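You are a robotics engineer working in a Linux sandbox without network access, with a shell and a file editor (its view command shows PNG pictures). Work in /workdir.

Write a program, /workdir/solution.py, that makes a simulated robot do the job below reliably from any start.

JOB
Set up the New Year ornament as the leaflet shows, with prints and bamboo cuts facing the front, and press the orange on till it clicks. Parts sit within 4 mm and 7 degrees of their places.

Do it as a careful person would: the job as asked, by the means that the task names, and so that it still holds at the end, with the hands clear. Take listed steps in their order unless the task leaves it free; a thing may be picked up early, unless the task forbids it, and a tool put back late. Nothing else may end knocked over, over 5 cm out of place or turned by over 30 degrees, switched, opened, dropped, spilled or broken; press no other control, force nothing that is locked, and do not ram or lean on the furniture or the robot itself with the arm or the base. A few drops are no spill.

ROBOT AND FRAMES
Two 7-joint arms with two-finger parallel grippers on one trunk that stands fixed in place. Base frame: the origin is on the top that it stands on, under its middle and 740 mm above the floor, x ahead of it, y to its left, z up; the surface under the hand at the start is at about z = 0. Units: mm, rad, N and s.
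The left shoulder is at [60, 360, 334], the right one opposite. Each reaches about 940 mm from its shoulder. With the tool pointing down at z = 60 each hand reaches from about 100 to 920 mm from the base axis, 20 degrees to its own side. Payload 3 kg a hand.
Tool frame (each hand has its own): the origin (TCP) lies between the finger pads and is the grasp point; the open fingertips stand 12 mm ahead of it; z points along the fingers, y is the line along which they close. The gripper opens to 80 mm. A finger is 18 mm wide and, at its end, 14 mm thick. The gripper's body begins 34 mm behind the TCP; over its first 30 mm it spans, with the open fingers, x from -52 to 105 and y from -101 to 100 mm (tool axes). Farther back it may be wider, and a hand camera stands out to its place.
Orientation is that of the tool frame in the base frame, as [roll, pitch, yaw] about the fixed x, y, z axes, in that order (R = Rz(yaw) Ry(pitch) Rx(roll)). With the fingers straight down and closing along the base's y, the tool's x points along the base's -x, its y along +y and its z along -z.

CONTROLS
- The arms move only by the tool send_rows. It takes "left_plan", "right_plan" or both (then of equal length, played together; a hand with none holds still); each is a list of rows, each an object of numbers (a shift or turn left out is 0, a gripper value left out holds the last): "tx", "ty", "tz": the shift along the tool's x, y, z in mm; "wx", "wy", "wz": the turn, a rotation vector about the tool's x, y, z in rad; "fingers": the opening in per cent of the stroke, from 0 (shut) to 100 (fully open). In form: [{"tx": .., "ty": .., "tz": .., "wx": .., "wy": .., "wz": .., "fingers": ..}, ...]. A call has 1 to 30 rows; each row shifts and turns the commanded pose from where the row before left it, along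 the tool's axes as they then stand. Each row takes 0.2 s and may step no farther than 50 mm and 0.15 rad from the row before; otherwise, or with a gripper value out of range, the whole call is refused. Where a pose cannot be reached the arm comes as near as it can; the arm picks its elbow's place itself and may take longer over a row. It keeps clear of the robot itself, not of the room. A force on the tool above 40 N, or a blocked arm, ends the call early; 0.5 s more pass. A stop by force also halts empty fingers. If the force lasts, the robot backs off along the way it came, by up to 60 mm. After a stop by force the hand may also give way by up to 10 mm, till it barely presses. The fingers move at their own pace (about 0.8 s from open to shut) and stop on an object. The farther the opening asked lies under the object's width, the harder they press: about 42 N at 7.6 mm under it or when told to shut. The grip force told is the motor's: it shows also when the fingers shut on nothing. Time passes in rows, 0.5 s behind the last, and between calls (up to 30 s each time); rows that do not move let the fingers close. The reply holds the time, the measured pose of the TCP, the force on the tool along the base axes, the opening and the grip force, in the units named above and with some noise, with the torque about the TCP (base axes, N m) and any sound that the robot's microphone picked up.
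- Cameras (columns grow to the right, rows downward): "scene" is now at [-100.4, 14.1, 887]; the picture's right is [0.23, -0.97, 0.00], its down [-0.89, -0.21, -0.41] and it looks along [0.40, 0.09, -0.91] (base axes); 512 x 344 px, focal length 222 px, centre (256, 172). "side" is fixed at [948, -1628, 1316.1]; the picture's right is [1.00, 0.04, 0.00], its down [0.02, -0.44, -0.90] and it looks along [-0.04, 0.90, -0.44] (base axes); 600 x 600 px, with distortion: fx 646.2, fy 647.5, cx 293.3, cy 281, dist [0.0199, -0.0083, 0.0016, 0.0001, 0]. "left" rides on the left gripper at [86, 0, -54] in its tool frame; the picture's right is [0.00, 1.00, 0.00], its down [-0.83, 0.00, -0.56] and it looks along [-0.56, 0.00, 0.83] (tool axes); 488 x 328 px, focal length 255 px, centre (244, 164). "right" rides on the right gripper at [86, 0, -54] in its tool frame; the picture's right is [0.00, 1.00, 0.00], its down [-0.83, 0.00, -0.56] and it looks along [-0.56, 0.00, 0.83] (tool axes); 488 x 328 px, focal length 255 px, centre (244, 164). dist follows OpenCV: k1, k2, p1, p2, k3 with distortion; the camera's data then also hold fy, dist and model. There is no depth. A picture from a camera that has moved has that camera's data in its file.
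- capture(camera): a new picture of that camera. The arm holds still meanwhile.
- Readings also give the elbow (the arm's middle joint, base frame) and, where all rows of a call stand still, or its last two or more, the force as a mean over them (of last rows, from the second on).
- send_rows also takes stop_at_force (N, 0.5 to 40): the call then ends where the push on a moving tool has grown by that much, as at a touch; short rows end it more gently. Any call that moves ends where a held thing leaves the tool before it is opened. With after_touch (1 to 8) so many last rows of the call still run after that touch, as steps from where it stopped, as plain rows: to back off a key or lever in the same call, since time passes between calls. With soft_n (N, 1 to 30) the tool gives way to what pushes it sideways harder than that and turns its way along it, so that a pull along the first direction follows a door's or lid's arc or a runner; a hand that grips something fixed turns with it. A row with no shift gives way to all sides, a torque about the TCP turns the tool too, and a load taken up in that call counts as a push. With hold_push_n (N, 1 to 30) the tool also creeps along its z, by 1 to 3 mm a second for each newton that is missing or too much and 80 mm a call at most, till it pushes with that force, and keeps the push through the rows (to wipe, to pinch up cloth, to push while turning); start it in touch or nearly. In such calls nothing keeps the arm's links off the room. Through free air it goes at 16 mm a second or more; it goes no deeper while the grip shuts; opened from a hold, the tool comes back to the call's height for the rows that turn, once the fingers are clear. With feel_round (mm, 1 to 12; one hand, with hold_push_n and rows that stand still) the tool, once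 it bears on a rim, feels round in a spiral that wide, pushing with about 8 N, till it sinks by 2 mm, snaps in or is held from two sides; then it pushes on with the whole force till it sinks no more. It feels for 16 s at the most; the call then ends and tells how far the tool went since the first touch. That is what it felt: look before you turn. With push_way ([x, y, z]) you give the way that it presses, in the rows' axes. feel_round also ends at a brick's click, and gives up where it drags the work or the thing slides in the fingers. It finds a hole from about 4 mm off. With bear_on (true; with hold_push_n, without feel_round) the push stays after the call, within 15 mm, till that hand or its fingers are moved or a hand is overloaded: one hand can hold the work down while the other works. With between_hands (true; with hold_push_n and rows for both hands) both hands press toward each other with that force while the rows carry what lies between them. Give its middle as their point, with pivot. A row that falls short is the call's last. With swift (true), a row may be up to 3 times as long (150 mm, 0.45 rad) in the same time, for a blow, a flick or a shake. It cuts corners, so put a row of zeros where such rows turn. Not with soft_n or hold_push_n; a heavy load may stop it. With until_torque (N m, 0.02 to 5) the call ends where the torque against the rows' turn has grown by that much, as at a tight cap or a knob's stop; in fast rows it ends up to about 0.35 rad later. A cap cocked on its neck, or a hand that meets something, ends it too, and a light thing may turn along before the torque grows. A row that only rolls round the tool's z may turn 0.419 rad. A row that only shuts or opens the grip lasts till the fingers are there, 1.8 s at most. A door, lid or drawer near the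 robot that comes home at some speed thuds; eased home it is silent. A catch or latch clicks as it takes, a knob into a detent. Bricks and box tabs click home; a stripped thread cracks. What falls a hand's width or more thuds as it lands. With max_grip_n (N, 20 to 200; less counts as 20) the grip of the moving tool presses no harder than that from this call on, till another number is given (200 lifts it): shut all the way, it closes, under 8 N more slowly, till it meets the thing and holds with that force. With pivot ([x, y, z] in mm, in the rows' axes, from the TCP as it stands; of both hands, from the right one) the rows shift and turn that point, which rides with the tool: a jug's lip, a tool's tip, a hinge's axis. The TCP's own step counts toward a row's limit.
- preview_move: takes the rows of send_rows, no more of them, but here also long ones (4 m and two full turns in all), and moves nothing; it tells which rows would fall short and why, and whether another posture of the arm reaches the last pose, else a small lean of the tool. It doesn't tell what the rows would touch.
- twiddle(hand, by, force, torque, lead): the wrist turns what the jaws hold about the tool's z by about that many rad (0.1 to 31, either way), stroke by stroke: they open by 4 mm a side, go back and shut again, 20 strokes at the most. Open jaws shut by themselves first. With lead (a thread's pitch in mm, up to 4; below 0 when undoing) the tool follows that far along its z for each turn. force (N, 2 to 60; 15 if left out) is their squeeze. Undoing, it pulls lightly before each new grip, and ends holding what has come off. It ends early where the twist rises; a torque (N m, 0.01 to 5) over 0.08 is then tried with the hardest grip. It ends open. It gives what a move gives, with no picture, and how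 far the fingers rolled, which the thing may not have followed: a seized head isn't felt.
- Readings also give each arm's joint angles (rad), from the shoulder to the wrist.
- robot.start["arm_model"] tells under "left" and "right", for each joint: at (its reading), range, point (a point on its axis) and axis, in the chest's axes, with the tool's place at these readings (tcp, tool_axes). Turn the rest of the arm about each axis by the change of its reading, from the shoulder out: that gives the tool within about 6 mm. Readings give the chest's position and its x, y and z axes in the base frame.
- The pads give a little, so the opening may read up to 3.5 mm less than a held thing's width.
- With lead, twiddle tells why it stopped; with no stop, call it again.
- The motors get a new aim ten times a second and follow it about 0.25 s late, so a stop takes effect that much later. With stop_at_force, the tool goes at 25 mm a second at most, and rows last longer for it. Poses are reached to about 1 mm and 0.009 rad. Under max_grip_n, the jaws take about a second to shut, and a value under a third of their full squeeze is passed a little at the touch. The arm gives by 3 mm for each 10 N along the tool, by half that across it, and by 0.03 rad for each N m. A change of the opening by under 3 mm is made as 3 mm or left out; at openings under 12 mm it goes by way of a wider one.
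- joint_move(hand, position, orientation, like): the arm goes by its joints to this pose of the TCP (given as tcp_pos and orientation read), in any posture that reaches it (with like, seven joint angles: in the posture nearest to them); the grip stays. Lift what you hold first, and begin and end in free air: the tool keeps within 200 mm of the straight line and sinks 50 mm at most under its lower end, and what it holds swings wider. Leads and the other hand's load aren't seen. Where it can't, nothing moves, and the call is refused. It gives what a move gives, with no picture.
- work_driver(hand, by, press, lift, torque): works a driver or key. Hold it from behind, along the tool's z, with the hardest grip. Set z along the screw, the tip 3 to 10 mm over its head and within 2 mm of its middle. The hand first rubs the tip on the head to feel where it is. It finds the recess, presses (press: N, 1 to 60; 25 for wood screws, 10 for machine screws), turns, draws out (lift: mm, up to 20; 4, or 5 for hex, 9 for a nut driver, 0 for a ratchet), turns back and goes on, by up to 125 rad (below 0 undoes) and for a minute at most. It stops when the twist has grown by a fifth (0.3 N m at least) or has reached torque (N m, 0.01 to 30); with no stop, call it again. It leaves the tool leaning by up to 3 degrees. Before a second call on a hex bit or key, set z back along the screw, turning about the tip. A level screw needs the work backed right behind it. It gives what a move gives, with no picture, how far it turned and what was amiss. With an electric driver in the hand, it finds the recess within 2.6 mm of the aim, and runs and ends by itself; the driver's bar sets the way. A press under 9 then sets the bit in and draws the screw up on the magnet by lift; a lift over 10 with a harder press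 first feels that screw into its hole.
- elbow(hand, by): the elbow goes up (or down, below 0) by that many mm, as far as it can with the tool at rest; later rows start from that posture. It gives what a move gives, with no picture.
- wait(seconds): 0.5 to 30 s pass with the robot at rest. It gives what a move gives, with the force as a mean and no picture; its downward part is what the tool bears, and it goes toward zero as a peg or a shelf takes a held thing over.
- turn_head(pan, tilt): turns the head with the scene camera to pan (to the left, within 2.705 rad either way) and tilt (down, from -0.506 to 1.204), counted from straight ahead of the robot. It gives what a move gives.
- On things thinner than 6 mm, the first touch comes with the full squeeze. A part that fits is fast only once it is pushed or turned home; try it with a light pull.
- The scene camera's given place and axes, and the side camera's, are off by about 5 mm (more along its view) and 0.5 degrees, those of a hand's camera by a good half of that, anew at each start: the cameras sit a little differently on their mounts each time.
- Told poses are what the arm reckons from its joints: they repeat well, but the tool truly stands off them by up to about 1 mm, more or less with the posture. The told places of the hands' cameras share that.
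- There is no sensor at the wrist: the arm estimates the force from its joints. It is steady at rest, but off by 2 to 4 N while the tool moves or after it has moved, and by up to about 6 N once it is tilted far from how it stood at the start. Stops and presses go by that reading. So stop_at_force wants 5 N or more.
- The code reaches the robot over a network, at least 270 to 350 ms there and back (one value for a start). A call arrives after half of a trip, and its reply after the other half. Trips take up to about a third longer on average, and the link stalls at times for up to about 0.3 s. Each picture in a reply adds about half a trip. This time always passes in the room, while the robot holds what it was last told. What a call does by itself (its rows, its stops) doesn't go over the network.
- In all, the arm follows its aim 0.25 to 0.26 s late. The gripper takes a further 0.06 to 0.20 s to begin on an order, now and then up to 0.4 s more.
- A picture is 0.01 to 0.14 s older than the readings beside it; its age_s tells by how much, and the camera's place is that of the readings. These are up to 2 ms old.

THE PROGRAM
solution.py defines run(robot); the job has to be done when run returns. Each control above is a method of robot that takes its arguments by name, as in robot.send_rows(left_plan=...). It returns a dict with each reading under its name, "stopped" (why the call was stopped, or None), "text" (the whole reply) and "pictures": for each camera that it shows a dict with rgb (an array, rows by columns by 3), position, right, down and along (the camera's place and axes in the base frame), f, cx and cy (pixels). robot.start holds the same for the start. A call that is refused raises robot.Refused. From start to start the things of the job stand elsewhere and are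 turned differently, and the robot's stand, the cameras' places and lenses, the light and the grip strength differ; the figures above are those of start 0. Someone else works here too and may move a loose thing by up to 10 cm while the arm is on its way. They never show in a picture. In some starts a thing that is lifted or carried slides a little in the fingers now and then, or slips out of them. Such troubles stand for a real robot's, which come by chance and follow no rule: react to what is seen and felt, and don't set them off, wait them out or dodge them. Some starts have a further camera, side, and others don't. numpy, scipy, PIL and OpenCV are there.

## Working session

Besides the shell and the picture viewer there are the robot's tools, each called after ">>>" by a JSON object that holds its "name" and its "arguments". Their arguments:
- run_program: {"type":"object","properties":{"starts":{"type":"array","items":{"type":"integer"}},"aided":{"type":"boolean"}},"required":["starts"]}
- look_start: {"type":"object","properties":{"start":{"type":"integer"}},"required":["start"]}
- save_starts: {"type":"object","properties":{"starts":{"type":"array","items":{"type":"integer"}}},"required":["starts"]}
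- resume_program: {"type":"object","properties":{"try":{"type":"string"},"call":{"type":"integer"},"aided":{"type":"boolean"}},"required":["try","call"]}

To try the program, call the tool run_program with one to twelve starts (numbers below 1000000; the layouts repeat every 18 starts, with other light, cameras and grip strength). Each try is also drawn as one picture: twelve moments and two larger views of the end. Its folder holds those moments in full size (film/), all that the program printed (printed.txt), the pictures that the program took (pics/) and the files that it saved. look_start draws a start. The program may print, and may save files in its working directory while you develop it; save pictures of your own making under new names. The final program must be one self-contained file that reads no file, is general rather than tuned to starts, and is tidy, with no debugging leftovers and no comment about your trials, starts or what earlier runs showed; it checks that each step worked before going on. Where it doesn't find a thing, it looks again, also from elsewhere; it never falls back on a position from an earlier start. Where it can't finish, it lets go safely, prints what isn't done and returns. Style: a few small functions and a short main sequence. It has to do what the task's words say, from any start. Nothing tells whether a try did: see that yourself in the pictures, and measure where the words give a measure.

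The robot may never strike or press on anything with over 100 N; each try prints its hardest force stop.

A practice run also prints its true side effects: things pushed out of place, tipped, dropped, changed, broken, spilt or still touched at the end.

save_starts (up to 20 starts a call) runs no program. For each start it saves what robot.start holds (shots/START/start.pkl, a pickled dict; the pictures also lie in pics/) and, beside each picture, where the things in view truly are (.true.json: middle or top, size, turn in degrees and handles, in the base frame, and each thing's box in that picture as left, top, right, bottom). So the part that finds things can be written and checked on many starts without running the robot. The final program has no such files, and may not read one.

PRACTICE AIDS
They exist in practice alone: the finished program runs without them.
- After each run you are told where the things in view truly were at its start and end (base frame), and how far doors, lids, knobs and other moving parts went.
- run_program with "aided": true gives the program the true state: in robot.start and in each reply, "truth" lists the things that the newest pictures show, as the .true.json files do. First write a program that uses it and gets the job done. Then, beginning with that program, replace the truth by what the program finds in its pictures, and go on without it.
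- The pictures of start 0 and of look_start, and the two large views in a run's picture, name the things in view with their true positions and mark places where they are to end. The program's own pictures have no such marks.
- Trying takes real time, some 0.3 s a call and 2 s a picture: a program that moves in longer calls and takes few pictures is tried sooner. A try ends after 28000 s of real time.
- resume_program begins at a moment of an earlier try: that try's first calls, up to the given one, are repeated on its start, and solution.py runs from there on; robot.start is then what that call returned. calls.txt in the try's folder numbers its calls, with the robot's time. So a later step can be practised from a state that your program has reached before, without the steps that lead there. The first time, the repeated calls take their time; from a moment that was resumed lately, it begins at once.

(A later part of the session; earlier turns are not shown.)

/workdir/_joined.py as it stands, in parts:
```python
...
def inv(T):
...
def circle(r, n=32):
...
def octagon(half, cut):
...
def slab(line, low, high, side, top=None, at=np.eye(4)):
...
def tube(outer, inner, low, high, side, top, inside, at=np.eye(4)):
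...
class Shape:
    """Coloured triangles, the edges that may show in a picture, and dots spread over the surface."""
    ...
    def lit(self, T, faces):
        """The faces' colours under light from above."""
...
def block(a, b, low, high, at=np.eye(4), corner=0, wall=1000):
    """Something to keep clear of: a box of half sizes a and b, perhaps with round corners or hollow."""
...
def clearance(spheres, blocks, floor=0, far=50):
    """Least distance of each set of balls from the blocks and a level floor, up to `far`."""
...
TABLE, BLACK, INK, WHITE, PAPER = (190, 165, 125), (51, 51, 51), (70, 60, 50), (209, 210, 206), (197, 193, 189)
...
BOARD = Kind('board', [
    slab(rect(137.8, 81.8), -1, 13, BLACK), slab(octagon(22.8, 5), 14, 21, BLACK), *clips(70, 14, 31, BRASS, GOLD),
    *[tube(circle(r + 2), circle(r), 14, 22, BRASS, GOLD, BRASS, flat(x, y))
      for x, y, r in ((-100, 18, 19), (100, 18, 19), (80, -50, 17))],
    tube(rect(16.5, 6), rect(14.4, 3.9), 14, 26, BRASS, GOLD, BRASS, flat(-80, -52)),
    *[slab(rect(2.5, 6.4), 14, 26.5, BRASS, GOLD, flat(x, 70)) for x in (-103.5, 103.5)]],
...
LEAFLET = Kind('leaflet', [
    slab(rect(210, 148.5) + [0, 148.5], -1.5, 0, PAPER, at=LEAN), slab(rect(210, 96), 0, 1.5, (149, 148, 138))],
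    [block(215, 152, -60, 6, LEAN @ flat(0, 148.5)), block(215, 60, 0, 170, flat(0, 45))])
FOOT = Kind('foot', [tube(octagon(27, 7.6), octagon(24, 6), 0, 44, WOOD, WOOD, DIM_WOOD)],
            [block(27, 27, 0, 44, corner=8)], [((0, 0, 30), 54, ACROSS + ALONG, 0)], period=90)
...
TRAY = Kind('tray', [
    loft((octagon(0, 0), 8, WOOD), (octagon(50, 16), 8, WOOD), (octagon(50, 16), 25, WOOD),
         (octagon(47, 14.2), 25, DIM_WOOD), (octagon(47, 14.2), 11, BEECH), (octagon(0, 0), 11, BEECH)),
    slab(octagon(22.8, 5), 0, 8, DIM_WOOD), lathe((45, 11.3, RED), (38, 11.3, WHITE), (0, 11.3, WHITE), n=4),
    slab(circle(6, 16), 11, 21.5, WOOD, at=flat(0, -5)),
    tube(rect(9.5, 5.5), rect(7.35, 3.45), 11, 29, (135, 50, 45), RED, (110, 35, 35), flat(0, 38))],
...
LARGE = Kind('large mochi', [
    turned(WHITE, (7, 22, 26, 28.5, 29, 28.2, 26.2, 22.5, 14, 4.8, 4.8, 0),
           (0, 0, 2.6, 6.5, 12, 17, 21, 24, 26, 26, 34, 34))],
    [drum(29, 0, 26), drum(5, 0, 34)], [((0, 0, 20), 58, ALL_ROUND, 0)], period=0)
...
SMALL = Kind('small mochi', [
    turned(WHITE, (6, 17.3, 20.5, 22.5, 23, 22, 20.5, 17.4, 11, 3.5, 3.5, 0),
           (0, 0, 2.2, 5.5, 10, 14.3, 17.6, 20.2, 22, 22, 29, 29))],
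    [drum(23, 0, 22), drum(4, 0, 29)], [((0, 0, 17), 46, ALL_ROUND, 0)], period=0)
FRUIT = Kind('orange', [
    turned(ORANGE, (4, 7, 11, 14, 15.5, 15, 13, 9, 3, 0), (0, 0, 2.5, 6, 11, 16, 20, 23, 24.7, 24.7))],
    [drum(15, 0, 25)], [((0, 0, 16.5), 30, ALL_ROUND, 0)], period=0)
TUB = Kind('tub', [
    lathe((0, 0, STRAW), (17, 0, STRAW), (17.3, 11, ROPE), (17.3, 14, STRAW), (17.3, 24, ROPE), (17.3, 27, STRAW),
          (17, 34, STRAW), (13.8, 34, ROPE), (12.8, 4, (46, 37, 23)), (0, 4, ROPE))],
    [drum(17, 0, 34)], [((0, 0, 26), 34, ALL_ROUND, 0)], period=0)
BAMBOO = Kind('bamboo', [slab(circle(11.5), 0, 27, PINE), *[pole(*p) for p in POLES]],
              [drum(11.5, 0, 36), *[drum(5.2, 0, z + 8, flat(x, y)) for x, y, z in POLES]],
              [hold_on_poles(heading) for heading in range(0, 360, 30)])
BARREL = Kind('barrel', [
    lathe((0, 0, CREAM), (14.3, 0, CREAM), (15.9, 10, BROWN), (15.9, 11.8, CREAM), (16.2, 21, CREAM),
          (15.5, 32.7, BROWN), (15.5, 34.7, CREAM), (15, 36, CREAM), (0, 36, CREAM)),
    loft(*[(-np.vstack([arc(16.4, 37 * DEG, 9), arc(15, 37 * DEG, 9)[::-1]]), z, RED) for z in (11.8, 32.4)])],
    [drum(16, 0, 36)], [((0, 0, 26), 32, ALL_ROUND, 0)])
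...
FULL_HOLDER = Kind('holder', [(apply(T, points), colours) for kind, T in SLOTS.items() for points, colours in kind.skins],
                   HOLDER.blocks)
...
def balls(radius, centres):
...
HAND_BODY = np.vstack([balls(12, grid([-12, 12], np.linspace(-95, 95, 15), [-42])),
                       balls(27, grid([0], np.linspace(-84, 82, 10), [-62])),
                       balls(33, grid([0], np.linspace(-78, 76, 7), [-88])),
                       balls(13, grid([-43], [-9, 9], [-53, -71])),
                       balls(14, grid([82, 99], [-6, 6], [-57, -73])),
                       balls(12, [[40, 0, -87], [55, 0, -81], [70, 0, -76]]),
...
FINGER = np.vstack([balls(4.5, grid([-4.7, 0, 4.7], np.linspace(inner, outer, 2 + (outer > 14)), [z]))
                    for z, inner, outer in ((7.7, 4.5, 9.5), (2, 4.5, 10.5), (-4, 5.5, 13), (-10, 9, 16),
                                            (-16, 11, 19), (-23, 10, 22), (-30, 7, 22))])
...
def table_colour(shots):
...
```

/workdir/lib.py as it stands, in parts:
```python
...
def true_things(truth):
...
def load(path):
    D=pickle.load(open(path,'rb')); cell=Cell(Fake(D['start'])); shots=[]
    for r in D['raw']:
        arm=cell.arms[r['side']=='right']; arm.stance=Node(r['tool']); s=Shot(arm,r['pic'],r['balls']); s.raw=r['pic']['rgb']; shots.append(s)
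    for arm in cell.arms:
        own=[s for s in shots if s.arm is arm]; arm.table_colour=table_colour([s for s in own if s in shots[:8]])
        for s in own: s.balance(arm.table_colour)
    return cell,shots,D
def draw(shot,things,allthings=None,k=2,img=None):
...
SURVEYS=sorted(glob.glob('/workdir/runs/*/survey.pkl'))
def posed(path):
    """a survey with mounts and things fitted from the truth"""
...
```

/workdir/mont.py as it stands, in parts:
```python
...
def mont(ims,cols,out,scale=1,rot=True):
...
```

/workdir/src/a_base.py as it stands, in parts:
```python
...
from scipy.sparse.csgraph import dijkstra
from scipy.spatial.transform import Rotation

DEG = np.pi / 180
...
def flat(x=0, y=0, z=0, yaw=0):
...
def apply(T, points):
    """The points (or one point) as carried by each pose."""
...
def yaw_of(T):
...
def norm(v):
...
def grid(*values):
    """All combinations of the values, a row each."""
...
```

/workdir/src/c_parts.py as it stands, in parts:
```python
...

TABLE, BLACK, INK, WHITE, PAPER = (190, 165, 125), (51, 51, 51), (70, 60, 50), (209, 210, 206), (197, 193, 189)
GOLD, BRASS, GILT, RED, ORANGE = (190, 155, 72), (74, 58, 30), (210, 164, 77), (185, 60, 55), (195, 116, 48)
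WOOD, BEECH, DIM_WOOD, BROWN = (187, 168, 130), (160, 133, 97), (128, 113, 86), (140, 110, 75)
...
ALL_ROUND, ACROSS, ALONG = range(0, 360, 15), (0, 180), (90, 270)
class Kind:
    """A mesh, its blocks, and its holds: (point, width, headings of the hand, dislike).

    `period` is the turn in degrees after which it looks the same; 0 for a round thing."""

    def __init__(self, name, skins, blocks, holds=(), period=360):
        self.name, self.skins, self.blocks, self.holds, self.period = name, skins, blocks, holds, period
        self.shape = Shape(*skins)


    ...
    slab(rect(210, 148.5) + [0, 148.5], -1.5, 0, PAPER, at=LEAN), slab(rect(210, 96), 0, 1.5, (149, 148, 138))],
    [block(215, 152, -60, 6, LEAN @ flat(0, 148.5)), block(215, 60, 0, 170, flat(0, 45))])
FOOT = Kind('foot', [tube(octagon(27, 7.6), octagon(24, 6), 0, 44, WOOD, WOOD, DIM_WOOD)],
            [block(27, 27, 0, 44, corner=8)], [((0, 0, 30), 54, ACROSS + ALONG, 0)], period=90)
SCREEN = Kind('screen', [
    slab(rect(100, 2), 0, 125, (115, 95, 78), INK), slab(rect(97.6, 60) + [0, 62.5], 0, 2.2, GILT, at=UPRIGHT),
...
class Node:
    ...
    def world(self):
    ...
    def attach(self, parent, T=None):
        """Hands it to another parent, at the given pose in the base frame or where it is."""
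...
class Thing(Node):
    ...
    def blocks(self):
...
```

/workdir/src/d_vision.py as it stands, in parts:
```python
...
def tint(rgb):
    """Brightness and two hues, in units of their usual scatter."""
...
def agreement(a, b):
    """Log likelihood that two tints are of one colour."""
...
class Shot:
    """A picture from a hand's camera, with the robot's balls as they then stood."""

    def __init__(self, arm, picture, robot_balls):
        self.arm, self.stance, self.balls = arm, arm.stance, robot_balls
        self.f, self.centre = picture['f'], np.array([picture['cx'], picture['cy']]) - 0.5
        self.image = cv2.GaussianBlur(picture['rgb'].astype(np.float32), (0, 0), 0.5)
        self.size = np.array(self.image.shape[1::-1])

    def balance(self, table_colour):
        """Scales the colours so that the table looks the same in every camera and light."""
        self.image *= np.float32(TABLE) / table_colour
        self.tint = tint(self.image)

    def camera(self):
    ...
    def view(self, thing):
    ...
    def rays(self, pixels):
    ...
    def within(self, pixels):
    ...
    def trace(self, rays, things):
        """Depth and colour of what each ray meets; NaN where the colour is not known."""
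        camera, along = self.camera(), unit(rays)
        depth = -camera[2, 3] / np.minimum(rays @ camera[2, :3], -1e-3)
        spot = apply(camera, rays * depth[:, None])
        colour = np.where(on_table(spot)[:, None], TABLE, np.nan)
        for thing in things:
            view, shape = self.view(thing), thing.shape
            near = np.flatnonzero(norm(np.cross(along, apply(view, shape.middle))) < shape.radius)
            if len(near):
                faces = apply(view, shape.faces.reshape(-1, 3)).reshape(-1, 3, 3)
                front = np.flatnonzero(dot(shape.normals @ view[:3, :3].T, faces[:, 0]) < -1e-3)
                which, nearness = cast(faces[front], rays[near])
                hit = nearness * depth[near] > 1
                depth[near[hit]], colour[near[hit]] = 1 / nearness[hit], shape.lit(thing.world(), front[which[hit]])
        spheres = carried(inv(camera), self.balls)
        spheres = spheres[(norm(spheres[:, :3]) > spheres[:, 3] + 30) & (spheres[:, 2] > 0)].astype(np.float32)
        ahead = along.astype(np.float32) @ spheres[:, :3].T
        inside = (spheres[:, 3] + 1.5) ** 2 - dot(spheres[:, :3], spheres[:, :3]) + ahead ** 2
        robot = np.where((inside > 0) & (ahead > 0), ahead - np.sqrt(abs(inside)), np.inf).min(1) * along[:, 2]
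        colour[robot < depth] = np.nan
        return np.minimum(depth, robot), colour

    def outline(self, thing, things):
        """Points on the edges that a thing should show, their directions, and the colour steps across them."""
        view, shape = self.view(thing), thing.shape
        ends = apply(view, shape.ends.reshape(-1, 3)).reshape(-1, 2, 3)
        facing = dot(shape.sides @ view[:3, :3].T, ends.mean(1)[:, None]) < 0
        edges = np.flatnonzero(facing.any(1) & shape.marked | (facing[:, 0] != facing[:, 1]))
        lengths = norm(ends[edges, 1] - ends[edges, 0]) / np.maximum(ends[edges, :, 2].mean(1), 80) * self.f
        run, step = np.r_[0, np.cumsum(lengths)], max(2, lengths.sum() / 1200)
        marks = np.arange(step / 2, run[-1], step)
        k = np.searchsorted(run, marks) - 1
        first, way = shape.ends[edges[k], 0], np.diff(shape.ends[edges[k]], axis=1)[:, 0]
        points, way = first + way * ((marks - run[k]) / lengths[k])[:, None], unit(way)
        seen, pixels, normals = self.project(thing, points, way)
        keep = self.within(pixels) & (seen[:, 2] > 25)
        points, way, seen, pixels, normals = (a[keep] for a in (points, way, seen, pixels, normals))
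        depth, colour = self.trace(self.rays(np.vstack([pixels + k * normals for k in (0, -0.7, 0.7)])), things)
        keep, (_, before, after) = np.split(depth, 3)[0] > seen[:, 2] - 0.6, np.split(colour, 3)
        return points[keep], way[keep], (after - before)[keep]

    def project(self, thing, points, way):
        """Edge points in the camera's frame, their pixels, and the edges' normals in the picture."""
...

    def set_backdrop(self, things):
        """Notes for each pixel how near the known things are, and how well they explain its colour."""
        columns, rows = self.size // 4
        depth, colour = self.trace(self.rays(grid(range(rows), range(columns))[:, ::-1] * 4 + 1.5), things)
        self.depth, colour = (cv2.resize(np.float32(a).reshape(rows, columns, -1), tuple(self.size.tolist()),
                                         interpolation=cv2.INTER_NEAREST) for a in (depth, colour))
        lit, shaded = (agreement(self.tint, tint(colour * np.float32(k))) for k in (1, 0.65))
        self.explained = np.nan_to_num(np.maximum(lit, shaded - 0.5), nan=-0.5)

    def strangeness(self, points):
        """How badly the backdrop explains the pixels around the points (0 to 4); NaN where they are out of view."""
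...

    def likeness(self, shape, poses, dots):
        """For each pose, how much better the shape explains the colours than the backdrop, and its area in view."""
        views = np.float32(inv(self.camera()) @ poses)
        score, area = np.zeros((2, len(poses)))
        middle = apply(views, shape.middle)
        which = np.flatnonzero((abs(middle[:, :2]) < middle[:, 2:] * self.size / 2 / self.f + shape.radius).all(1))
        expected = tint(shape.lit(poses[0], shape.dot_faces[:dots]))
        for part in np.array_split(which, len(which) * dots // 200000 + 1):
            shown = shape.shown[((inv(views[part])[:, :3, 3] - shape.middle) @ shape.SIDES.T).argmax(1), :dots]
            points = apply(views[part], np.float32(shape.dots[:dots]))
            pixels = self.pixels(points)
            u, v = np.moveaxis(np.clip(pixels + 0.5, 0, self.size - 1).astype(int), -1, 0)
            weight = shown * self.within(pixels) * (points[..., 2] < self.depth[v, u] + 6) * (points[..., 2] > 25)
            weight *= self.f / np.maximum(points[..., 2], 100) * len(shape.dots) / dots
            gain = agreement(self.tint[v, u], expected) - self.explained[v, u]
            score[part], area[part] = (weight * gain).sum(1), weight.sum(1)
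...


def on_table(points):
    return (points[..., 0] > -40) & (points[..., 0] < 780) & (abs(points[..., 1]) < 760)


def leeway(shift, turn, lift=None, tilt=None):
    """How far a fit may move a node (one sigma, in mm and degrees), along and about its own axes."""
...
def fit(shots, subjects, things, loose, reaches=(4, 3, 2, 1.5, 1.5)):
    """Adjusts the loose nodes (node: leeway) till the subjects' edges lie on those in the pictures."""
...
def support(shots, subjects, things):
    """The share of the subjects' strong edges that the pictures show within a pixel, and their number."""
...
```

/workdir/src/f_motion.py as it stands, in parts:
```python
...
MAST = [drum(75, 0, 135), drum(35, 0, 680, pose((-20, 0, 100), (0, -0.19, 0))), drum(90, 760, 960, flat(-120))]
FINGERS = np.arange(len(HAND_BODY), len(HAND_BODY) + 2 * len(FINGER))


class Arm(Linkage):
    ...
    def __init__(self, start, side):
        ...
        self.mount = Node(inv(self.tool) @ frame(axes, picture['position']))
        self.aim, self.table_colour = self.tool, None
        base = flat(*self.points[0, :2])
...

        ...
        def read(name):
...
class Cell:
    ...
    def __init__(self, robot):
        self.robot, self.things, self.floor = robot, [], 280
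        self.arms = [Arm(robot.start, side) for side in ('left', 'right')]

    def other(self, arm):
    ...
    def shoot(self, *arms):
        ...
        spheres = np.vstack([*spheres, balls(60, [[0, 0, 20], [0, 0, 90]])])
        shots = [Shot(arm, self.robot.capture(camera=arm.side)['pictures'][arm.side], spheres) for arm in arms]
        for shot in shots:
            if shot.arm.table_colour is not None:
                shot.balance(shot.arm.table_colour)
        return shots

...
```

```bash
cd /workdir && python - <<'EOF'
p='/workdir/src/a_base.py'; s=open(p).read()
s=s.replace("from scipy.spatial.transform import Rotation","from scipy.spatial import ConvexHull\nfrom scipy.spatial.transform import Rotation")
open(p,'w').write(s)

p='/workdir/src/d_vision.py'; s=open(p).read()
s=s.replace('''    """A picture from a hand's camera, with the robot's balls as they then stood."""

    def __init__(self, arm, picture, robot_balls):
        self.arm, self.stance, self.balls = arm, arm.stance, robot_balls
''','''    """A picture from a hand's camera, with the robot's balls as they then stood and the table's edges."""

    def __init__(self, arm, picture, robot_balls, table):
        self.arm, self.stance, self.balls, self.table = arm, arm.stance, robot_balls, table
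''')
s=s.replace("colour = np.where(on_table(spot)[:, None], TABLE, np.nan)","colour = np.where(on_table(self.table, spot)[:, None], TABLE, np.nan)")
s=s.replace('''def on_table(points):
    return (points[..., 0] > -40) & (points[..., 0] < 780) & (abs(points[..., 1]) < 760)
''','''def on_table(table, points):
    return (points[:, :2] @ table[:, :2].T + table[:, 2] < 0).all(1)
''')
s=s.replace('''    def set_backdrop(self, things):''','''    def bare_table(self):
        """The points of the table's plane that nothing of the robot hides, and their colours."""
        pixels = grid(*(range(8, n - 8, 6) for n in self.size))
        depth, colour = self.trace(self.rays(pixels), [])
        free = ~np.isnan(colour[:, 0])
        u, v = pixels[free].astype(int).T
        return apply(self.camera(), self.rays(pixels[free]) * depth[free, None]), cv2.blur(self.image, (7, 7))[v, u]

    def set_backdrop(self, things):''')
open(p,'w').write(s)

p='/workdir/src/f_motion.py'; s=open(p).read()
s=s.replace("FINGERS = np.arange(len(HAND_BODY), len(HAND_BODY) + 2 * len(FINGER))\n","")
s=s.replace('''        self.robot, self.things, self.floor = robot, [], 280
''','''        self.robot, self.things, self.floor = robot, [], 280
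        self.table = ConvexHull(grid((-40, 800), (-740, 740))).equations
''')
s=s.replace('''        shots = [Shot(arm, self.robot.capture(camera=arm.side)['pictures'][arm.side], spheres) for arm in arms]
''','''        shots = [Shot(arm, self.robot.capture(camera=arm.side)['pictures'][arm.side], spheres, self.table) for arm in arms]
''')
open(p,'w').write(s)
p='/workdir/lib.py'; s=open(p).read()
s=s.replace("Shot(arm,r['pic'],r['balls'])","Shot(arm,r['pic'],r['balls'],cell.table)")
s=s.replace('''    for arm in cell.arms:
        own=[s for s in shots if s.arm is arm]; arm.table_colour=table_colour([s for s in own if s in shots[:8]])
        for s in own: s.balance(arm.table_colour)
''','''    learn_table(cell,shots[:8])
    for s in shots[8:]: s.balance(s.arm.table_colour); s.table=cell.table
''')
open(p,'w').write(s)
EOF
cat > src/g_find.py <<'EOF'
# ---------------------------------------------------------------- finding the things

ON_TABLE = leeway(4, 15, lift=0.05, tilt=0.02)
EVERYWHERE = np.array([[20, -700], [800, 740]])


def likeness(shots, shape, poses, dots=900):
    return sum(np.array(shot.likeness(shape, poses, dots)) for shot in shots)


def merit(shots, thing, things):
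    """How well the pictures bear a thing out, by its edges and, less, by its colours."""
    (score,), (area,) = likeness(shots, thing.shape, thing.world()[None])
    share, count = support(shots, [thing], things)
    return share * count / (count + 15) + min(score / (area + 50), 2) / 4


def peaks(poses, scores, count, distance, angle):
    """The best poses that differ from each other."""
    best = []
    for k in np.argsort(-scores)[:2000]:
        near = norm(poses[best, :3, 3] - poses[k, :3, 3]) < distance
        if not (near & (poses[best, :3, 0] @ poses[k, :3, 0] > np.cos(angle))).any() and len(best) < count:
            best.append(k)
    return poses[best]


def climb(shots, kind, poses, step, turn):
    """Moves each pose on the table to where the colours match best."""
    x, y, yaw = grid((-1, 0, 1), (-1, 0, 1), (-1, 0, 1) if kind.period else [0]).T
    for scale, dots in ((0.6, 150), (0.3, 300), (0.15, 600)):
        near = poses[:, None] @ flat(x * step * scale, y * step * scale, 0, yaw * turn * scale)
        scores = likeness(shots, kind.shape, near.reshape(-1, 4, 4), dots)[0].reshape(len(poses), -1)
        poses = near[np.arange(len(poses)), scores.argmax(1)]
    return poses, scores.max(1)


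def candidates(shots, kind, area):
    """The likeliest poses of a thing on the table between two corners."""
    step, wide = np.clip(kind.shape.radius / 5, 5, 20), np.ptp(kind.shape.corners[:, 0]) > 50
    spots = grid(*(np.arange(low, high, step) for low, high in area.T), [kind.shape.middle[2] / 2])
    strange = np.nansum([shot.strangeness(spots) - 0.8 for shot in shots], 0)
    spots = spots[(strange > 0) & on_table(shots[0].table, spots)]
    if not len(spots):
        return []
    yaws = np.arange(0, wide and kind.period or 1, 15) * DEG
    poses = flat(*spots.T[:2], 0, yaws[:, None]).reshape(-1, 4, 4)
    poses = peaks(poses, likeness(shots, kind.shape, poses, 60)[0], 12, 4 * step, 40 * DEG)
    return peaks(*climb(shots, kind, poses, step, 15 * DEG), 3, kind.shape.radius, np.pi)


def settle(shots, thing, things):
    """Turns a standing thing to where it fits the pictures best. Gives its merit."""
    kind, tried = thing.kind, []
    poses = thing.world() @ flat(yaw=np.arange(0, kind.period or 1, 10) * DEG)
    poses, scores = climb(shots, kind, poses, 4, 8 * DEG)
    for T in peaks(poses, scores, 4, np.inf, min(kind.period / 6, 25) * DEG):
        thing.attach(thing.parent, T)
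        fit(shots, [thing], things, {thing: ON_TABLE}, (4, 2.5, 1.5))
        tried.append((merit(shots, thing, things), thing.T))
    best, thing.T = max(tried, key=lambda pair: pair[0])
    return best


def locate(shots, kind, things, area=EVERYWHERE):
    """Looks for a thing of this kind besides the known things."""
    for shot in shots:
        shot.set_backdrop(things)
    for T in candidates(shots, kind, area):
        thing = Thing(kind, T)
        m = settle(shots, thing, things + [thing])
        yield m, thing


def learn_table(cell, shots):
    """Takes each camera's colour balance and the table's outline from the first pictures."""
    top = []
    for arm in cell.arms:
        points, colours = map(np.vstack, zip(*[shot.bare_table() for shot in shots if shot.arm is arm]))
        arm.table_colour = np.median(colours[(points[:, 0] > 50) & (abs(points[:, 1]) < 450)], 0)
        top.append(points[agreement(tint(colours / arm.table_colour * TABLE), tint(TABLE)) > -1, :2])
    cells, counts = np.unique(np.vstack(top) // 30, axis=0, return_counts=True)
    cell.table = ConvexHull(cells[counts > 2] * 30 + 15).equations
    for shot in shots:
        shot.balance(shot.arm.table_colour)
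        shot.table = cell.table
EOF
cat > t8.py <<'EOF'
from lib import *
for path in (SURVEYS if len(sys.argv)<2 else [p for p in SURVEYS if any(f'start{a}/' in p for a in sys.argv[1:])]):
    cell,shots,D=load(path); truth=true_things(D['truth']); n=D['n']; things=[]; print(path,'table y',[grid([300],range(-800,800,10))[on_table(cell.table,grid([300],range(-800,800,10))),1][k] for k in(0,-1)])
    use=shots[:8]; line=''
    for kind in (BOARD,LEAFLET,FULL_HOLDER,TRAY,FOOT,LARGE,SMALL,FRUIT,BAMBOO,BAMBOO,BARREL,TUB,TUB):
        t0=time.time(); out=list(locate(use,kind,things)); t1=time.time()-t0
        def err(t):
            u=min([u for u in truth if u.name==t.name],key=lambda u:norm(u.T[:3,3]-t.T[:3,3])); p=kind.period or 1e-3
            return '%.0f/%.0f°'%(norm(u.T[:2,3]-t.T[:2,3]),((yaw_of(t.T)-yaw_of(u.T))/DEG+p/2)%p-p/2)
        line+='%s %.0fs '%(kind.name[:5],t1)+' '.join('[%.2f %s]'%(q,err(t)) if k==0 else '%.2f'%q for k,(q,t) in enumerate(out))+'; '
        if not out: continue
        things.append(max(out,key=lambda o:o[0])[1])
        if kind is BOARD:
            loose={things[0]:leeway(8,3,.1,.02),**{a.mount:leeway(4,.5) for a in cell.arms}}
            fit(use,things,things,loose,(6,4,3,2,1.5))
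        if kind is FULL_HOLDER:
            use=shots[:8]+shots[n:]; fit(use,things[:1],things,loose,(4,3,2,1.5))
    print(line,flush=True)
EOF
export OMP_NUM_THREADS=1 OPENBLAS_NUM_THREADS=1; (python t8.py 0 1 2 3 5 > o1.txt 2>&1 & python t8.py 14 35 53 54 > o2.txt 2>&1; wait); cat o1.txt o2.txt
```

```text
/workdir/runs/014_start0/survey.pkl table y [np.float64(-520.0), np.float64(730.0)]
board 3s [1.07 1/0°]; leafl 2s [0.43 31/-172°]; holde 4s [0.60 8/2°] -0.00 0.11; tray 6s [1.19 1/-1°] 0.33 0.13; foot 3s [1.30 1/0°] 0.24 0.31; large 1s [1.23 0/-0°] 0.56 0.44; small 1s [1.21 1/0°] 0.82 0.76; orang 1s [1.28 0/0°] 0.26 0.14; bambo 3s [1.17 1/0°] 1.06 0.16; bambo 3s [1.06 0/-0°] 0.16 0.21; barre 3s [1.31 0/-4°] 0.52 0.37; tub 1s [1.19 1/-0°] 1.16 0.26; tub 1s [1.16 1/0°] 0.75 0.26; 
/workdir/runs/015_start1/survey.pkl table y [np.float64(-490.0), np.float64(730.0)]
board 2s [1.18 1/-0°]; leafl 2s [0.39 38/178°]; holde 4s [0.61 17/0°] 0.02 -0.01; tray 7s [1.20 1/0°] 0.26 0.00; foot 4s [1.22 0/0°] 0.33 0.24; large 1s [1.05 0/0°] 0.53 0.56; small 1s [1.18 0/-0°] 0.67 0.67; orang 1s [1.31 1/-0°] 0.37 0.20; bambo 4s [1.08 1/1°] 1.06 0.28; bambo 3s [1.06 0/-2°] 0.28 -0.27; barre 4s [1.26 1/-147°] 0.54 0.50; tub 1s [1.25 2/-0°] 1.21 0.16; tub 1s [1.21 1/0°] 0.80 0.16; 
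/workdir/runs/015_start2/survey.pkl table y [np.float64(-730.0), np.float64(730.0)]
board 3s [1.08 0/-0°]; leafl 2s [0.48 65/-14°]; holde 3s [0.65 4/3°] 0.26 0.07; tray 9s [1.19 0/-0°] 0.27 0.10; foot 4s [1.26 0/0°] 0.34 0.44; large 1s [1.09 0/-0°] 0.62 0.52; small 1s [1.24 1/-0°] 0.61 0.62; orang 1s [1.34 0/-0°] 0.09 0.30; bambo 3s [1.14 1/3°] 1.08 0.49; bambo 3s [1.08 0/4°] 0.49 0.18; barre 4s [1.13 0/-1°] 0.38 0.55; tub 1s [1.28 1/-0°] 1.25 0.25; tub 1s [1.25 2/0°] 0.82 0.25; 
/workdir/runs/015_start3/survey.pkl table y [np.float64(-520.0), np.float64(730.0)]
board 3s [1.00 4/0°]; leafl 2s [0.47 32/3°]; holde 3s [0.63 7/4°] 0.05 -0.20; tray 6s [1.09 0/0°] 0.03 0.09; foot 4s [1.32 1/-0°] 0.43 0.23; large 1s [1.03 1/0°] 0.38 0.65; small 1s [1.11 1/-0°] 0.35 0.76; orang 1s [1.24 1/0°] 0.16 0.32; bambo 4s [1.12 0/-0°] 1.08 0.31; bambo 3s [1.11 0/4°] 0.31 0.25; barre 4s [1.21 0/-0°] 0.34 0.69; tub 1s [1.20 1/-0°] 1.22 0.28; tub 1s [1.20 1/-0°] 0.75 0.04; 
/workdir/runs/015_start5/survey.pkl table y [np.float64(-580.0), np.float64(730.0)]
board 3s [1.00 2/0°]; leafl 2s [0.52 26/180°]; holde 5s [0.90 1/1°] 0.13 0.21; tray 8s [1.14 0/-0°] 0.20 0.12; foot 5s [0.98 5/27°] 0.22 0.25; large 1s [1.05 0/-0°] 0.42 0.27; small 1s [1.17 1/-0°] 0.56 0.39; orang 1s [1.16 0/-0°] 0.05 0.23; bambo 5s [1.07 0/-0°] 0.97 0.30; bambo 3s [1.02 0/2°] 0.21 0.14; barre 4s [1.21 1/42°] 0.48 0.39; tub 2s [1.21 1/-0°] 1.19 0.35; tub 1s [1.19 1/0°] 0.35 0.10; 
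/workdir/runs/015_start14/survey.pkl table y [np.float64(-730.0), np.float64(730.0)]
board 3s [0.73 4/0°]; leafl 3s [-0.07 97/-55°] -0.74 -0.80; holde 3s [0.66 8/0°] 0.11; tray 7s [0.20 351/-138°] -0.07 0.10; foot 4s [0.95 1/0°] 0.35 0.03; large 1s [0.26 234/-0°] 0.42 0.39; small 1s [0.31 494/-0°] 0.49 0.36; orang 1s [1.17 1/-0°] 0.51 0.46; bambo 4s [1.02 1/3°] 1.09 0.17; bambo 4s [1.02 1/3°] 0.17 0.41; barre 3s [1.24 0/3°] 0.45 0.31; tub 2s [1.12 0/-0°] 1.11 0.21; tub 2s [1.11 0/0°] 0.76 0.21; 
/workdir/runs/015_start35/survey.pkl table y [np.float64(-640.0), np.float64(730.0)]
board 3s [0.92 2/1°]; leafl 3s [0.37 44/2°] 0.23; holde 4s [1.05 0/-0°] -0.24 0.16; tray 7s [1.00 1/-0°] 0.09 0.08; foot 3s [1.31 2/-0°] 0.42; large 1s [1.13 1/0°] 0.39 0.68; small 1s [0.97 1/-0°] 0.74 0.64; orang 1s [1.37 2/-0°] 0.12 0.00; bambo 4s [1.04 0/1°] 1.06 0.28; bambo 3s [1.04 0/1°] 0.28 0.00; barre 4s [1.11 0/130°] 0.39 0.32; tub 1s [1.18 1/0°] 1.23 0.02; tub 1s [1.19 0/-0°] 0.79 0.02; 
/workdir/runs/015_start53/survey.pkl table y [np.float64(-610.0), np.float64(730.0)]
board 5s [0.99 2/0°] 0.99; leafl 3s [0.50 29/-179°]; holde 5s [1.05 0/-0°] 0.37 0.28; tray 10s [1.23 1/-0°] 0.31 0.25; foot 5s [1.33 0/0°] 0.42 0.46; large 2s [1.18 1/-0°] 0.46 0.46; small 2s [0.99 1/-0°] 0.64 0.63; orang 2s [1.39 0/0°] 0.35 0.41; bambo 4s [1.11 1/-0°] 1.14 0.20; bambo 3s [1.11 1/-0°] 0.20 0.43; barre 5s [1.18 1/-0°] 0.36 0.45; tub 2s [1.29 1/-0°] 1.23 0.34; tub 2s [1.24 1/-0°] 0.85 0.34; 
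/workdir/runs/015_start54/survey.pkl table y [np.float64(-540.0), np.float64(730.0)]
board 3s [0.87 4/0°]; leafl 2s [0.48 20/7°]; holde 3s [1.01 1/0°] -0.10 -0.25; tray 7s [1.21 0/-1°] -0.14 0.02; foot 3s [1.27 1/-0°] 0.07 0.20; large 1s [1.19 1/-0°] 0.42 0.43; small 1s [1.26 0/-0°] 0.40 0.47; orang 1s [1.31 1/0°] 0.23 0.00; bambo 3s [1.13 1/2°] 0.96 0.14; bambo 3s [0.96 1/2°] 0.14 0.13; barre 3s [1.10 0/-98°] 0.32 0.34; tub 1s [1.03 1/-0°] 1.16 0.00; tub 1s [1.03 1/-0°] 0.70 0.00; 
```

```bash
cd /workdir && cat > t9.py <<'EOF'
from lib import *
for path in SURVEYS:
    cell,shots,D,things=posed(path); board=[t for t in things if t.kind is BOARD][0]
    for a in cell.arms:
        own=[s for s in shots[:8] if s.arm is a]; pads=[];bl=[];fing=[]
        for s in own:
            for sg in(1,-1):
                u,v=s.pixels(apply(inv(a.mount.T),np.array([9,sg*47,5.]))).astype(int); pads.append(np.median(s.raw[v-5:v+6,u-5:u+6].reshape(-1,3),0))
            p=s.pixels(apply(s.view(board),grid(range(-60,61,10),(-60,-40,40),[14.]))); p=p[s.within(p)].astype(int)
            bl+=list(s.raw[p[:,1],p[:,0]])
        pads=np.median(pads,0); bl=np.median(bl,0); g=a.table_colour/S.TABLE
        print(path[14:26],a.side[0],'gain',g,'pads',pads/g,'board',bl/g,'raw',pads,bl)
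out=[]
for k in range(57):
    st=pickle.load(open(f'shots/{k}/start.pkl','rb')); st=st.get('start',st)
    for side in('left','right'):
        im=st['pictures'][side]['rgb']; out.append((round(float(np.median(im[250:320,60:110,1].ravel()))),int(np.percentile(im[:200,:,1],75)),k))
print(sorted(o[1] for o in out))
EOF
python t9.py
```

```text
014_start0/s l gain [0.88 0.89 0.88] pads [52.81 52.22 52.5 ] board [44.86 43.8  44.51] raw [46.5 46.5 46. ] [39.5 39.  39. ]
014_start0/s r gain [0.97 0.96 0.91] pads [53.79 53.38 54.18] board [52.76 52.86 53.64] raw [52.  51.5 49.5] [51. 51. 49.]
015_start1/s l gain [0.86 0.87 0.87] pads [52.63 53.8  53.69] board [51.48 52.66 53.11] raw [45.5 47.  46.5] [44.5 46.  46. ]
015_start1/s r gain [0.99 0.96 0.95] pads [54.31 53.9  53.61] board [56.32 57.01 57.82] raw [54. 52. 51.] [56. 55. 55.]
015_start14/ l gain [1.34 1.54 1.94] pads [84.96 72.49 56.8 ] board [91.32 78.99 62.22] raw [113.5 111.5 110. ] [122.  121.5 120.5]
015_start14/ r gain [0.97 0.99 0.96] pads [55.93 56.12 57.53] board [56.44 57.64 59.09] raw [54.5 55.5 55.5] [55. 57. 57.]
015_start2/s l gain [0.91 0.92 0.91] pads [50.75 50.2  52.47] board [50.75 50.2  52.47] raw [46. 46. 48.] [46. 46. 48.]
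015_start2/s r gain [0.96 0.87 0.79] pads [58.28 56.89 57.89] board [54.12 52.87 54.75] raw [56.  49.5 46. ] [52.  46.  43.5]
015_start3/s l gain [0.95 0.95 0.99] pads [52.91 53.11 53.23] board [49.73 50.48 51.71] raw [50.  50.5 52.5] [47. 48. 51.]
015_start3/s r gain [1.06 1.08 1.07] pads [61.19 62.01 62.13] board [55.54 55.53 56.06] raw [65.  67.  66.5] [59. 60. 60.]
015_start35/ l gain [0.63 0.63 0.63] pads [52.32 52.47 53.75] board [53.91 54.06 56.12] raw [33. 33. 34.] [34.  34.  35.5]
015_start35/ r gain [0.9  0.93 0.95] pads [60.81 60.93 61.65] board [56.94 57.16 59.02] raw [55.  56.5 58.5] [51.5 53.  56. ]
015_start5/s l gain [1.01 1.06 1.03] pads [56.88 55.91 57.12] board [53.91 54.5  56.15] raw [57.5 59.5 59. ] [54.5 58.  58. ]
015_start5/s r gain [0.99 0.96 0.91] pads [59.8  59.07 59.53] board [57.77 57.52 58.43] raw [59. 57. 54.] [57.  55.5 53. ]
015_start53/ l gain [1.3  1.26 1.19] pads [58.64 56.44 55.8 ] board [59.02 58.03 57.89] raw [76.5 71.  66.5] [77. 73. 69.]
015_start53/ r gain [1.03 0.99 0.95] pads [56.23 55.82 56.85] board [54.29 53.31 54.74] raw [58.  55.5 54. ] [56. 53. 52.]
015_start54/ l gain [1.25 1.22 1.16] pads [55.06 53.8  53.81] board [54.26 53.39 52.95] raw [69.  65.5 62.5] [68.  65.  61.5]
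015_start54/ r gain [1.08 1.04 0.98] pads [55.71 54.58 54.78] board [57.57 57.97 59.38] raw [60.  56.5 53.5] [62. 60. 58.]
[102, 149, 149, 151, 152, 154, 155, 155, 155, 155, 155, 157, 157, 157, 159, 160, 160, 160, 161, 161, 162, 162, 163, 163, 163, 163, 164, 164, 165, 165, 166, 166, 166, 166, 168, 168, 168, 168, 169, 170, 171, 172, 172, 172, 172, 173, 173, 173, 174, 175, 175, 175, 176, 177, 177, 177, 178, 178, 178, 179, 179, 179, 180, 180, 180, 180, 180, 181, 181, 181, 182, 182, 182, 182, 182, 183, 183, 184, 184, 185, 185, 185, 188, 188, 188, 189, 189, 189, 189, 190, 191, 191, 192, 192, 193, 194, 194, 196, 197, 198, 198, 199, 199, 199, 200, 201, 201, 202, 203, 205, 210, 223, 237, 255]
```

```bash
cd /workdir && python - <<'EOF'
p='/workdir/src/d_vision.py'; s=open(p).read()
s=s.replace('''    def balance(self, table_colour):
        """Scales the colours so that the table looks the same in every camera and light."""
        self.image *= np.float32(TABLE) / table_colour
        self.tint = tint(self.image)
''','''    def balance(self):
        """Scales the colours so that the table looks the same in every camera and light."""
        self.image /= self.arm.gain
        self.tint = tint(self.image)

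    def exposed(self, colours):
        """Colours as this camera can show them."""
        return np.minimum(colours, 253 / self.arm.gain)

    def pad_colour(self):
        """The colour of the open fingers' pads, which stay dark where the table is overexposed."""
        pads = grid((7, 9, 11), (-49, -47, -45, 45, 47, 49), (3, 5, 7))
        u, v = self.pixels(apply(inv(self.arm.mount.T), pads)).astype(int).T
        return np.median(self.image[v, u], 0)
''')
s=s.replace("np.split(colour, 3)","np.split(self.exposed(colour), 3)")
s=s.replace("tint(colour * np.float32(k))","tint(self.exposed(colour * k))")
s=s.replace('''    def likeness(self, shape, poses, dots):
        """For each pose, how much better the shape explains the colours than the backdrop, and its area in view."""
        views = np.float32(inv(self.camera()) @ poses)
''','''    def likeness(self, kind, poses, dots):
        """For each pose, how much better the thing explains the colours than the backdrop, and its area in view."""
        shape, views = kind.shape, np.float32(inv(self.camera()) @ poses)
''')
s=s.replace("expected = tint(shape.lit(poses[0], shape.dot_faces[:dots]))","expected = tint(self.exposed(shape.lit(poses[0], shape.dot_faces[:dots])))")
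s=s.replace("gain = agreement(self.tint[v, u], expected) - self.explained[v, u]","gain = np.maximum(agreement(self.tint[v, u], expected), -kind.plainness) - self.explained[v, u]")
open(p,'w').write(s)

p='/workdir/src/c_parts.py'; s=open(p).read()
s=s.replace('''    `period` is the turn in degrees after which it looks the same; 0 for a round thing."""

    def __init__(self, name, skins, blocks, holds=(), period=360):
        self.name, self.skins, self.blocks, self.holds, self.period = name, skins, blocks, holds, period
        self.shape = Shape(*skins)
''','''    `period` is the turn in degrees after which it looks the same, 0 for a round thing.
    `plainness` is how much a pixel of another colour speaks against it."""

    def __init__(self, name, skins, blocks, holds=(), period=360, plainness=4):
        self.name, self.skins, self.blocks, self.holds, self.period = name, skins, blocks, holds, period
        self.shape, self.plainness = Shape(*skins), plainness
''')
s=s.replace("block(215, 60, 0, 170, flat(0, 45))])","block(215, 60, 0, 170, flat(0, 45))], plainness=1.2)")
s=s.replace('''FOOT = Kind('foot', [tube(octagon(27, 7.6), octagon(24, 6), 0, 44, WOOD, WOOD, DIM_WOOD)],
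            [block(27, 27, 0, 44, corner=8)], [((0, 0, 30), 54, ACROSS + ALONG, 0)], period=90)''','''FOOT = Kind('foot', [
    tube(octagon(27, 7.6), octagon(24, 6), 0, 44, WOOD, WOOD, DIM_WOOD), slab(octagon(24, 6), 0, 0.2, (82, 68, 50))],
    [block(27, 27, 0, 44, corner=8)], [((0, 0, 30), 54, ACROSS + ALONG, 0)], period=90)''')
s=s.replace("TABLE, BLACK, INK, WHITE, PAPER =","PAD = 55\nTABLE, BLACK, INK, WHITE, PAPER =")
open(p,'w').write(s)

p='/workdir/src/f_motion.py'; s=open(p).read()
s=s.replace("self.aim, self.table_colour = self.tool, None","self.aim, self.gain = self.tool, np.ones(3, np.float32)")
s=s.replace('''            if shot.arm.table_colour is not None:
                shot.balance(shot.arm.table_colour)
''','''            shot.balance()
''')
open(p,'w').write(s)

p='/workdir/src/g_find.py'; s=open(p).read()
s=s.replace("def likeness(shots, shape, poses, dots=900):\n    return sum(np.array(shot.likeness(shape, poses, dots))","def likeness(shots, kind, poses, dots=900):\n    return sum(np.array(shot.likeness(kind, poses, dots))")
s=s.replace("likeness(shots, thing.shape,","likeness(shots, thing.kind,").replace("likeness(shots, kind.shape,","likeness(shots, kind,")
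s=s.replace('''        arm.table_colour = np.median(colours[(points[:, 0] > 50) & (abs(points[:, 1]) < 450)], 0)
        top.append(points[agreement(tint(colours / arm.table_colour * TABLE), tint(TABLE)) > -1, :2])
''','''        table = np.median(colours[(points[:, 0] > 50) & (abs(points[:, 1]) < 450)], 0)
        pads = np.median([shot.pad_colour() for shot in shots if shot.arm is arm], 0)
        arm.gain = np.float32(table / TABLE if table.max() < 248 else pads / PAD)
        top.append(points[agreement(tint(colours / arm.gain), tint(table / arm.gain)) > -1, :2])
''')
s=s.replace("shot.balance(shot.arm.table_colour)","shot.balance()")
s=s.replace('''    poses = thing.world() @ flat(yaw=np.arange(0, kind.period or 1, 10) * DEG)
    poses, scores = climb(shots, kind, poses, 4, 8 * DEG)
    for T in peaks(poses, scores, 4, np.inf, min(kind.period / 6, 25) * DEG):
        thing.attach(thing.parent, T)
        fit(shots, [thing], things, {thing: ON_TABLE}, (4, 2.5, 1.5))
''','''    poses = thing.world() @ flat(yaw=np.arange(0, kind.period or 1, 15) * DEG)
    poses, scores = climb(shots, kind, poses, 4, 8 * DEG)
    for T in peaks(poses, scores, 4, np.inf, min(kind.period / 6, 25) * DEG):
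        thing.attach(thing.parent, T)
        fit(shots, [thing], things, {thing: ON_TABLE}, (12, 8, 6) * int(kind.shape.radius > 130) + (4, 2.5, 1.5))
''')
s=s.replace("ON_TABLE = leeway(4, 15,","ON_TABLE = leeway(10, 15,")
s=s.replace('''    spots = spots[(strange > 0) & on_table(shots[0].table, spots)]
''','''    taken = clearance(balls(5, spots)[:, None], MAST + [b for thing in things for b in thing.blocks()], -np.inf) < 0
    spots = spots[(strange > 0) & ~taken & on_table(shots[0].table, spots)]
''').replace("def candidates(shots, kind, area):","def candidates(shots, kind, things, area):").replace("candidates(shots, kind, area):","candidates(shots, kind, things, area):")
open(p,'w').write(s)
p='/workdir/lib.py'; s=open(p).read()
s=s.replace("s.balance(s.arm.table_colour)","s.balance()")
open(p,'w').write(s)
EOF
export OMP_NUM_THREADS=1 OPENBLAS_NUM_THREADS=1; (python t8.py 0 1 2 3 5 > o1.txt 2>&1 & python t8.py 14 35 53 54 > o2.txt 2>&1; wait); cat o1.txt o2.txt
```

```text
/workdir/runs/014_start0/survey.pkl table y [np.float64(-520.0), np.float64(730.0)]
board 3s [1.07 1/0°]; leafl 2s [0.98 9/-1°]; holde 5s [1.00 1/0°] -0.18 0.10; tray 6s [1.19 1/-1°] 0.06 0.02; foot 2s [1.34 1/0°] 0.06 -0.05; large 1s [1.23 0/-0°] 0.42 0.41; small 1s [1.21 1/-0°] 0.58 0.07; orang 1s [1.28 0/0°] 0.20 0.40; bambo 3s [1.16 1/0°] 1.06 0.00; bambo 2s [1.06 0/-0°] 0.00 0.21; barre 3s [1.31 0/-4°] 0.60 0.35; tub 1s [1.18 1/0°] 1.15 -0.06; tub 1s [1.15 1/-0°] -0.06 -0.44; 
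/workdir/runs/015_start1/survey.pkl table y [np.float64(-490.0), np.float64(730.0)]
board 3s [1.18 1/-0°]; leafl 2s [0.49 80/175°]; holde 5s [0.95 1/0°] 0.22 0.20; tray 5s [1.20 1/0°] 0.25; foot 3s [1.33 0/0°] 0.16 0.24; large 1s [0.57 190/0°] 0.44 0.50; small 1s [1.18 0/0°] 0.69 0.37; orang 1s [1.31 1/0°] -0.03 0.07; bambo 3s [1.08 1/0°] 1.06 0.32; bambo 3s [1.06 0/-2°] 0.32 -0.07; barre 4s [1.27 1/-146°] 0.54 0.53; tub 1s [1.25 2/-0°] 1.21 -0.29; tub 1s [1.21 1/-0°] -0.29 -0.04; 
/workdir/runs/015_start2/survey.pkl table y [np.float64(-730.0), np.float64(730.0)]
board 4s [1.08 0/-0°]; leafl 3s [0.73 17/-11°]; holde 6s [0.99 0/-0°] 0.22 0.13; tray 6s [1.19 0/-0°] 0.35 0.07; foot 3s [1.27 0/0°] 0.32 0.15; large 1s [1.09 0/0°] 0.48 0.80; small 1s [1.24 1/0°] 0.66 0.50; orang 1s [1.35 0/-0°] 0.26 0.30; bambo 3s [1.13 1/-4°] 1.07 0.18; bambo 3s [1.07 0/1°] 0.26 0.44; barre 3s [1.13 0/-1°] 0.54 0.50; tub 1s [1.29 1/-0°] 1.24 0.30; tub 1s [1.24 2/-0°] 0.30 0.43; 
/workdir/runs/015_start3/survey.pkl table y [np.float64(-520.0), np.float64(730.0)]
board 3s [1.01 4/-0°]; leafl 3s [0.68 47/168°]; holde 6s [1.06 1/-0°] 0.09 0.08; tray 5s [1.09 0/0°] 0.19 -0.03; foot 3s [1.35 1/-0°] -0.03 0.23; large 1s [1.02 1/0°] 0.50 0.41; small 1s [1.13 1/-0°] 0.60 0.78; orang 1s [1.24 1/0°] 0.10 -0.04; bambo 4s [1.14 1/-0°] 1.07 0.16; bambo 3s [1.10 0/-1°] 0.16 -0.34; barre 4s [1.20 0/-0°] 0.52 0.52; tub 2s [1.19 1/0°] 1.22 0.34; tub 1s [1.19 1/0°] 0.34 -0.09; 
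/workdir/runs/015_start5/survey.pkl table y [np.float64(-580.0), np.float64(730.0)]
board 4s [1.01 2/0°]; leafl 3s [1.00 1/-0°]; holde 5s [0.93 1/1°] 0.08 -0.27; tray 5s [1.14 0/-0°] 0.12; foot 3s [1.35 1/0°] 0.02 0.13; large 1s [1.05 0/0°] 0.41 0.38; small 1s [1.18 1/-0°] 0.62 0.61; orang 1s [1.15 1/-0°] 0.08 0.16; bambo 4s [1.06 0/-2°] 0.97 0.01; bambo 3s [1.02 0/1°] 0.01 0.07; barre 4s [1.21 1/45°] 0.52 0.53; tub 1s [1.21 1/0°] 1.19 0.14; tub 1s [1.19 1/-0°] 0.14 -0.25; 
/workdir/runs/015_start14/survey.pkl table y [np.float64(-730.0), np.float64(730.0)]
board 6s [0.88 3/1°] 0.88; leafl 2s [0.55 23/1°]; holde 6s [0.96 1/-0°] -0.20 0.02; tray 4s [-0.17 367/-164°] -0.19 0.78; foot 3s [1.05 0/0°] -0.01 -0.48; large 1s [0.80 1/-0°] 0.40 0.24; small 1s [0.84 1/-0°] 0.30 0.21; orang 1s [1.14 1/0°] 0.39 0.35; bambo 3s [1.09 0/0°] 1.09 -0.08; bambo 3s [1.09 0/0°] -0.08 0.08; barre 3s [1.24 0/2°] 0.50 0.61; tub 1s [1.18 0/0°] 1.11 -0.06; tub 1s [1.11 0/0°] 0.10 -0.39; 
/workdir/runs/015_start35/survey.pkl table y [np.float64(-640.0), np.float64(730.0)]
board 3s [0.90 3/0°]; leafl 2s [0.77 3/2°]; holde 6s [1.06 0/-0°] 0.14 -0.05; tray 4s [1.00 1/-0°] 0.04; foot 2s [1.27 2/-0°] -0.41 -0.11; large 1s [1.13 1/0°] 0.39 0.23; small 1s [0.96 1/-0°] 0.47 0.45; orang 1s [1.37 2/-0°] 0.11 0.39; bambo 3s [1.04 0/1°] 1.06 -0.03; bambo 2s [1.04 0/1°] -0.03 0.13; barre 4s [1.14 0/118°] 0.51 0.56; tub 1s [1.17 1/-0°] 1.23 0.08; tub 1s [1.18 1/0°] 0.08 -0.29; 
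/workdir/runs/015_start53/survey.pkl table y [np.float64(-610.0), np.float64(730.0)]
board 7s [1.01 2/0°] 1.01; leafl 5s [0.83 13/7°] 0.43; holde 7s [1.05 0/-0°] 0.23 0.23; tray 9s [1.23 1/-0°] 0.21 0.26; foot 4s [1.37 0/0°] -0.00 0.02; large 2s [1.18 1/-0°] 0.45 0.23; small 2s [0.98 1/0°] 0.49 0.13; orang 2s [1.39 0/-0°] -0.00 0.06; bambo 4s [1.12 1/-5°] 1.14 0.21; bambo 3s [1.12 1/-5°] 0.21 0.33; barre 3s [1.19 1/-0°] 0.31 0.32; tub 2s [1.29 1/-0°] 1.23 -0.02; tub 2s [1.25 0/0°] -0.02 -0.03; 
/workdir/runs/015_start54/survey.pkl table y [np.float64(-540.0), np.float64(730.0)]
board 3s [0.87 6/-0°]; leafl 3s [0.74 4/4°]; holde 5s [1.02 1/0°] 0.08 -0.11; tray 6s [1.21 0/-1°] -0.01; foot 3s [1.35 0/-0°] 0.04 0.02; large 2s [1.20 1/0°] 0.38 0.27; small 1s [1.26 0/0°] 0.47 0.06; orang 1s [1.30 1/-0°] 0.00 -0.00; bambo 4s [1.13 1/2°] 0.96 0.13; bambo 3s [0.96 1/2°] 0.13 0.13; barre 3s [1.10 0/-97°] 0.32 0.33; tub 1s [1.08 1/0°] 1.16 0.00; tub 1s [1.08 1/0°] 0.00 0.00; 
```

```bash
cd /workdir && cat > t10.py <<'EOF'
from lib import *
ims=[]
for st in (1,3,2):
    cell,shots,D,things=posed(f'runs/015_start{st}/survey.pkl'); L=[t for t in things if t.kind is LEAFLET][0]
    cnt=[len(s.outline(L,things)[0]) for s in shots[:8]]; print(cnt, support(shots[:8],[L],things),[t for t in D['truth'] if t['name']=='leaflet'])
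    for k in np.argsort(cnt)[::-1][:3]:
        s=shots[k]; im=s.image.clip(0,255).astype(np.uint8).copy(); p,w,_=s.outline(L,things)
        for u in s.project(L,p,w)[1]: cv2.circle(im,(int(u[0]+.5),int(u[1]+.5)),0,(255,0,0),-1)
        ims.append(im)
mont(ims,3,'pics/a.png',1.1)
EOF
python t10.py
```

```text
[210, 408, 212, 140, 0, 157, 405, 0] (np.float64(0.42685851318944845), np.int64(417)) [{'name': 'leaflet', 'centre': [718.0, 320.0, 133.0], 'size': [420.0, 193.0, 265.0], 'yaw': -89.0, 'tilt': 0, 'foot_top_z': [0.0, 265.0]}]
[135, 451, 410, 113, 0, 300, 397, 0] (np.float64(0.4303030303030303), np.int64(495)) [{'name': 'leaflet', 'centre': [701.0, 180.0, 133.0], 'size': [420.0, 193.0, 265.0], 'yaw': -97.0, 'tilt': 0, 'foot_top_z': [0.0, 265.0]}]
[0, 523, 413, 85, 211, 494, 314, 135] (np.float64(0.42857142857142855), np.int64(476)) [{'name': 'leaflet', 'centre': [675.0, -51.0, 133.0], 'size': [420.0, 193.0, 265.0], 'yaw': -103.0, 'tilt': 0, 'foot_top_z': [0.0, 265.0]}]
```

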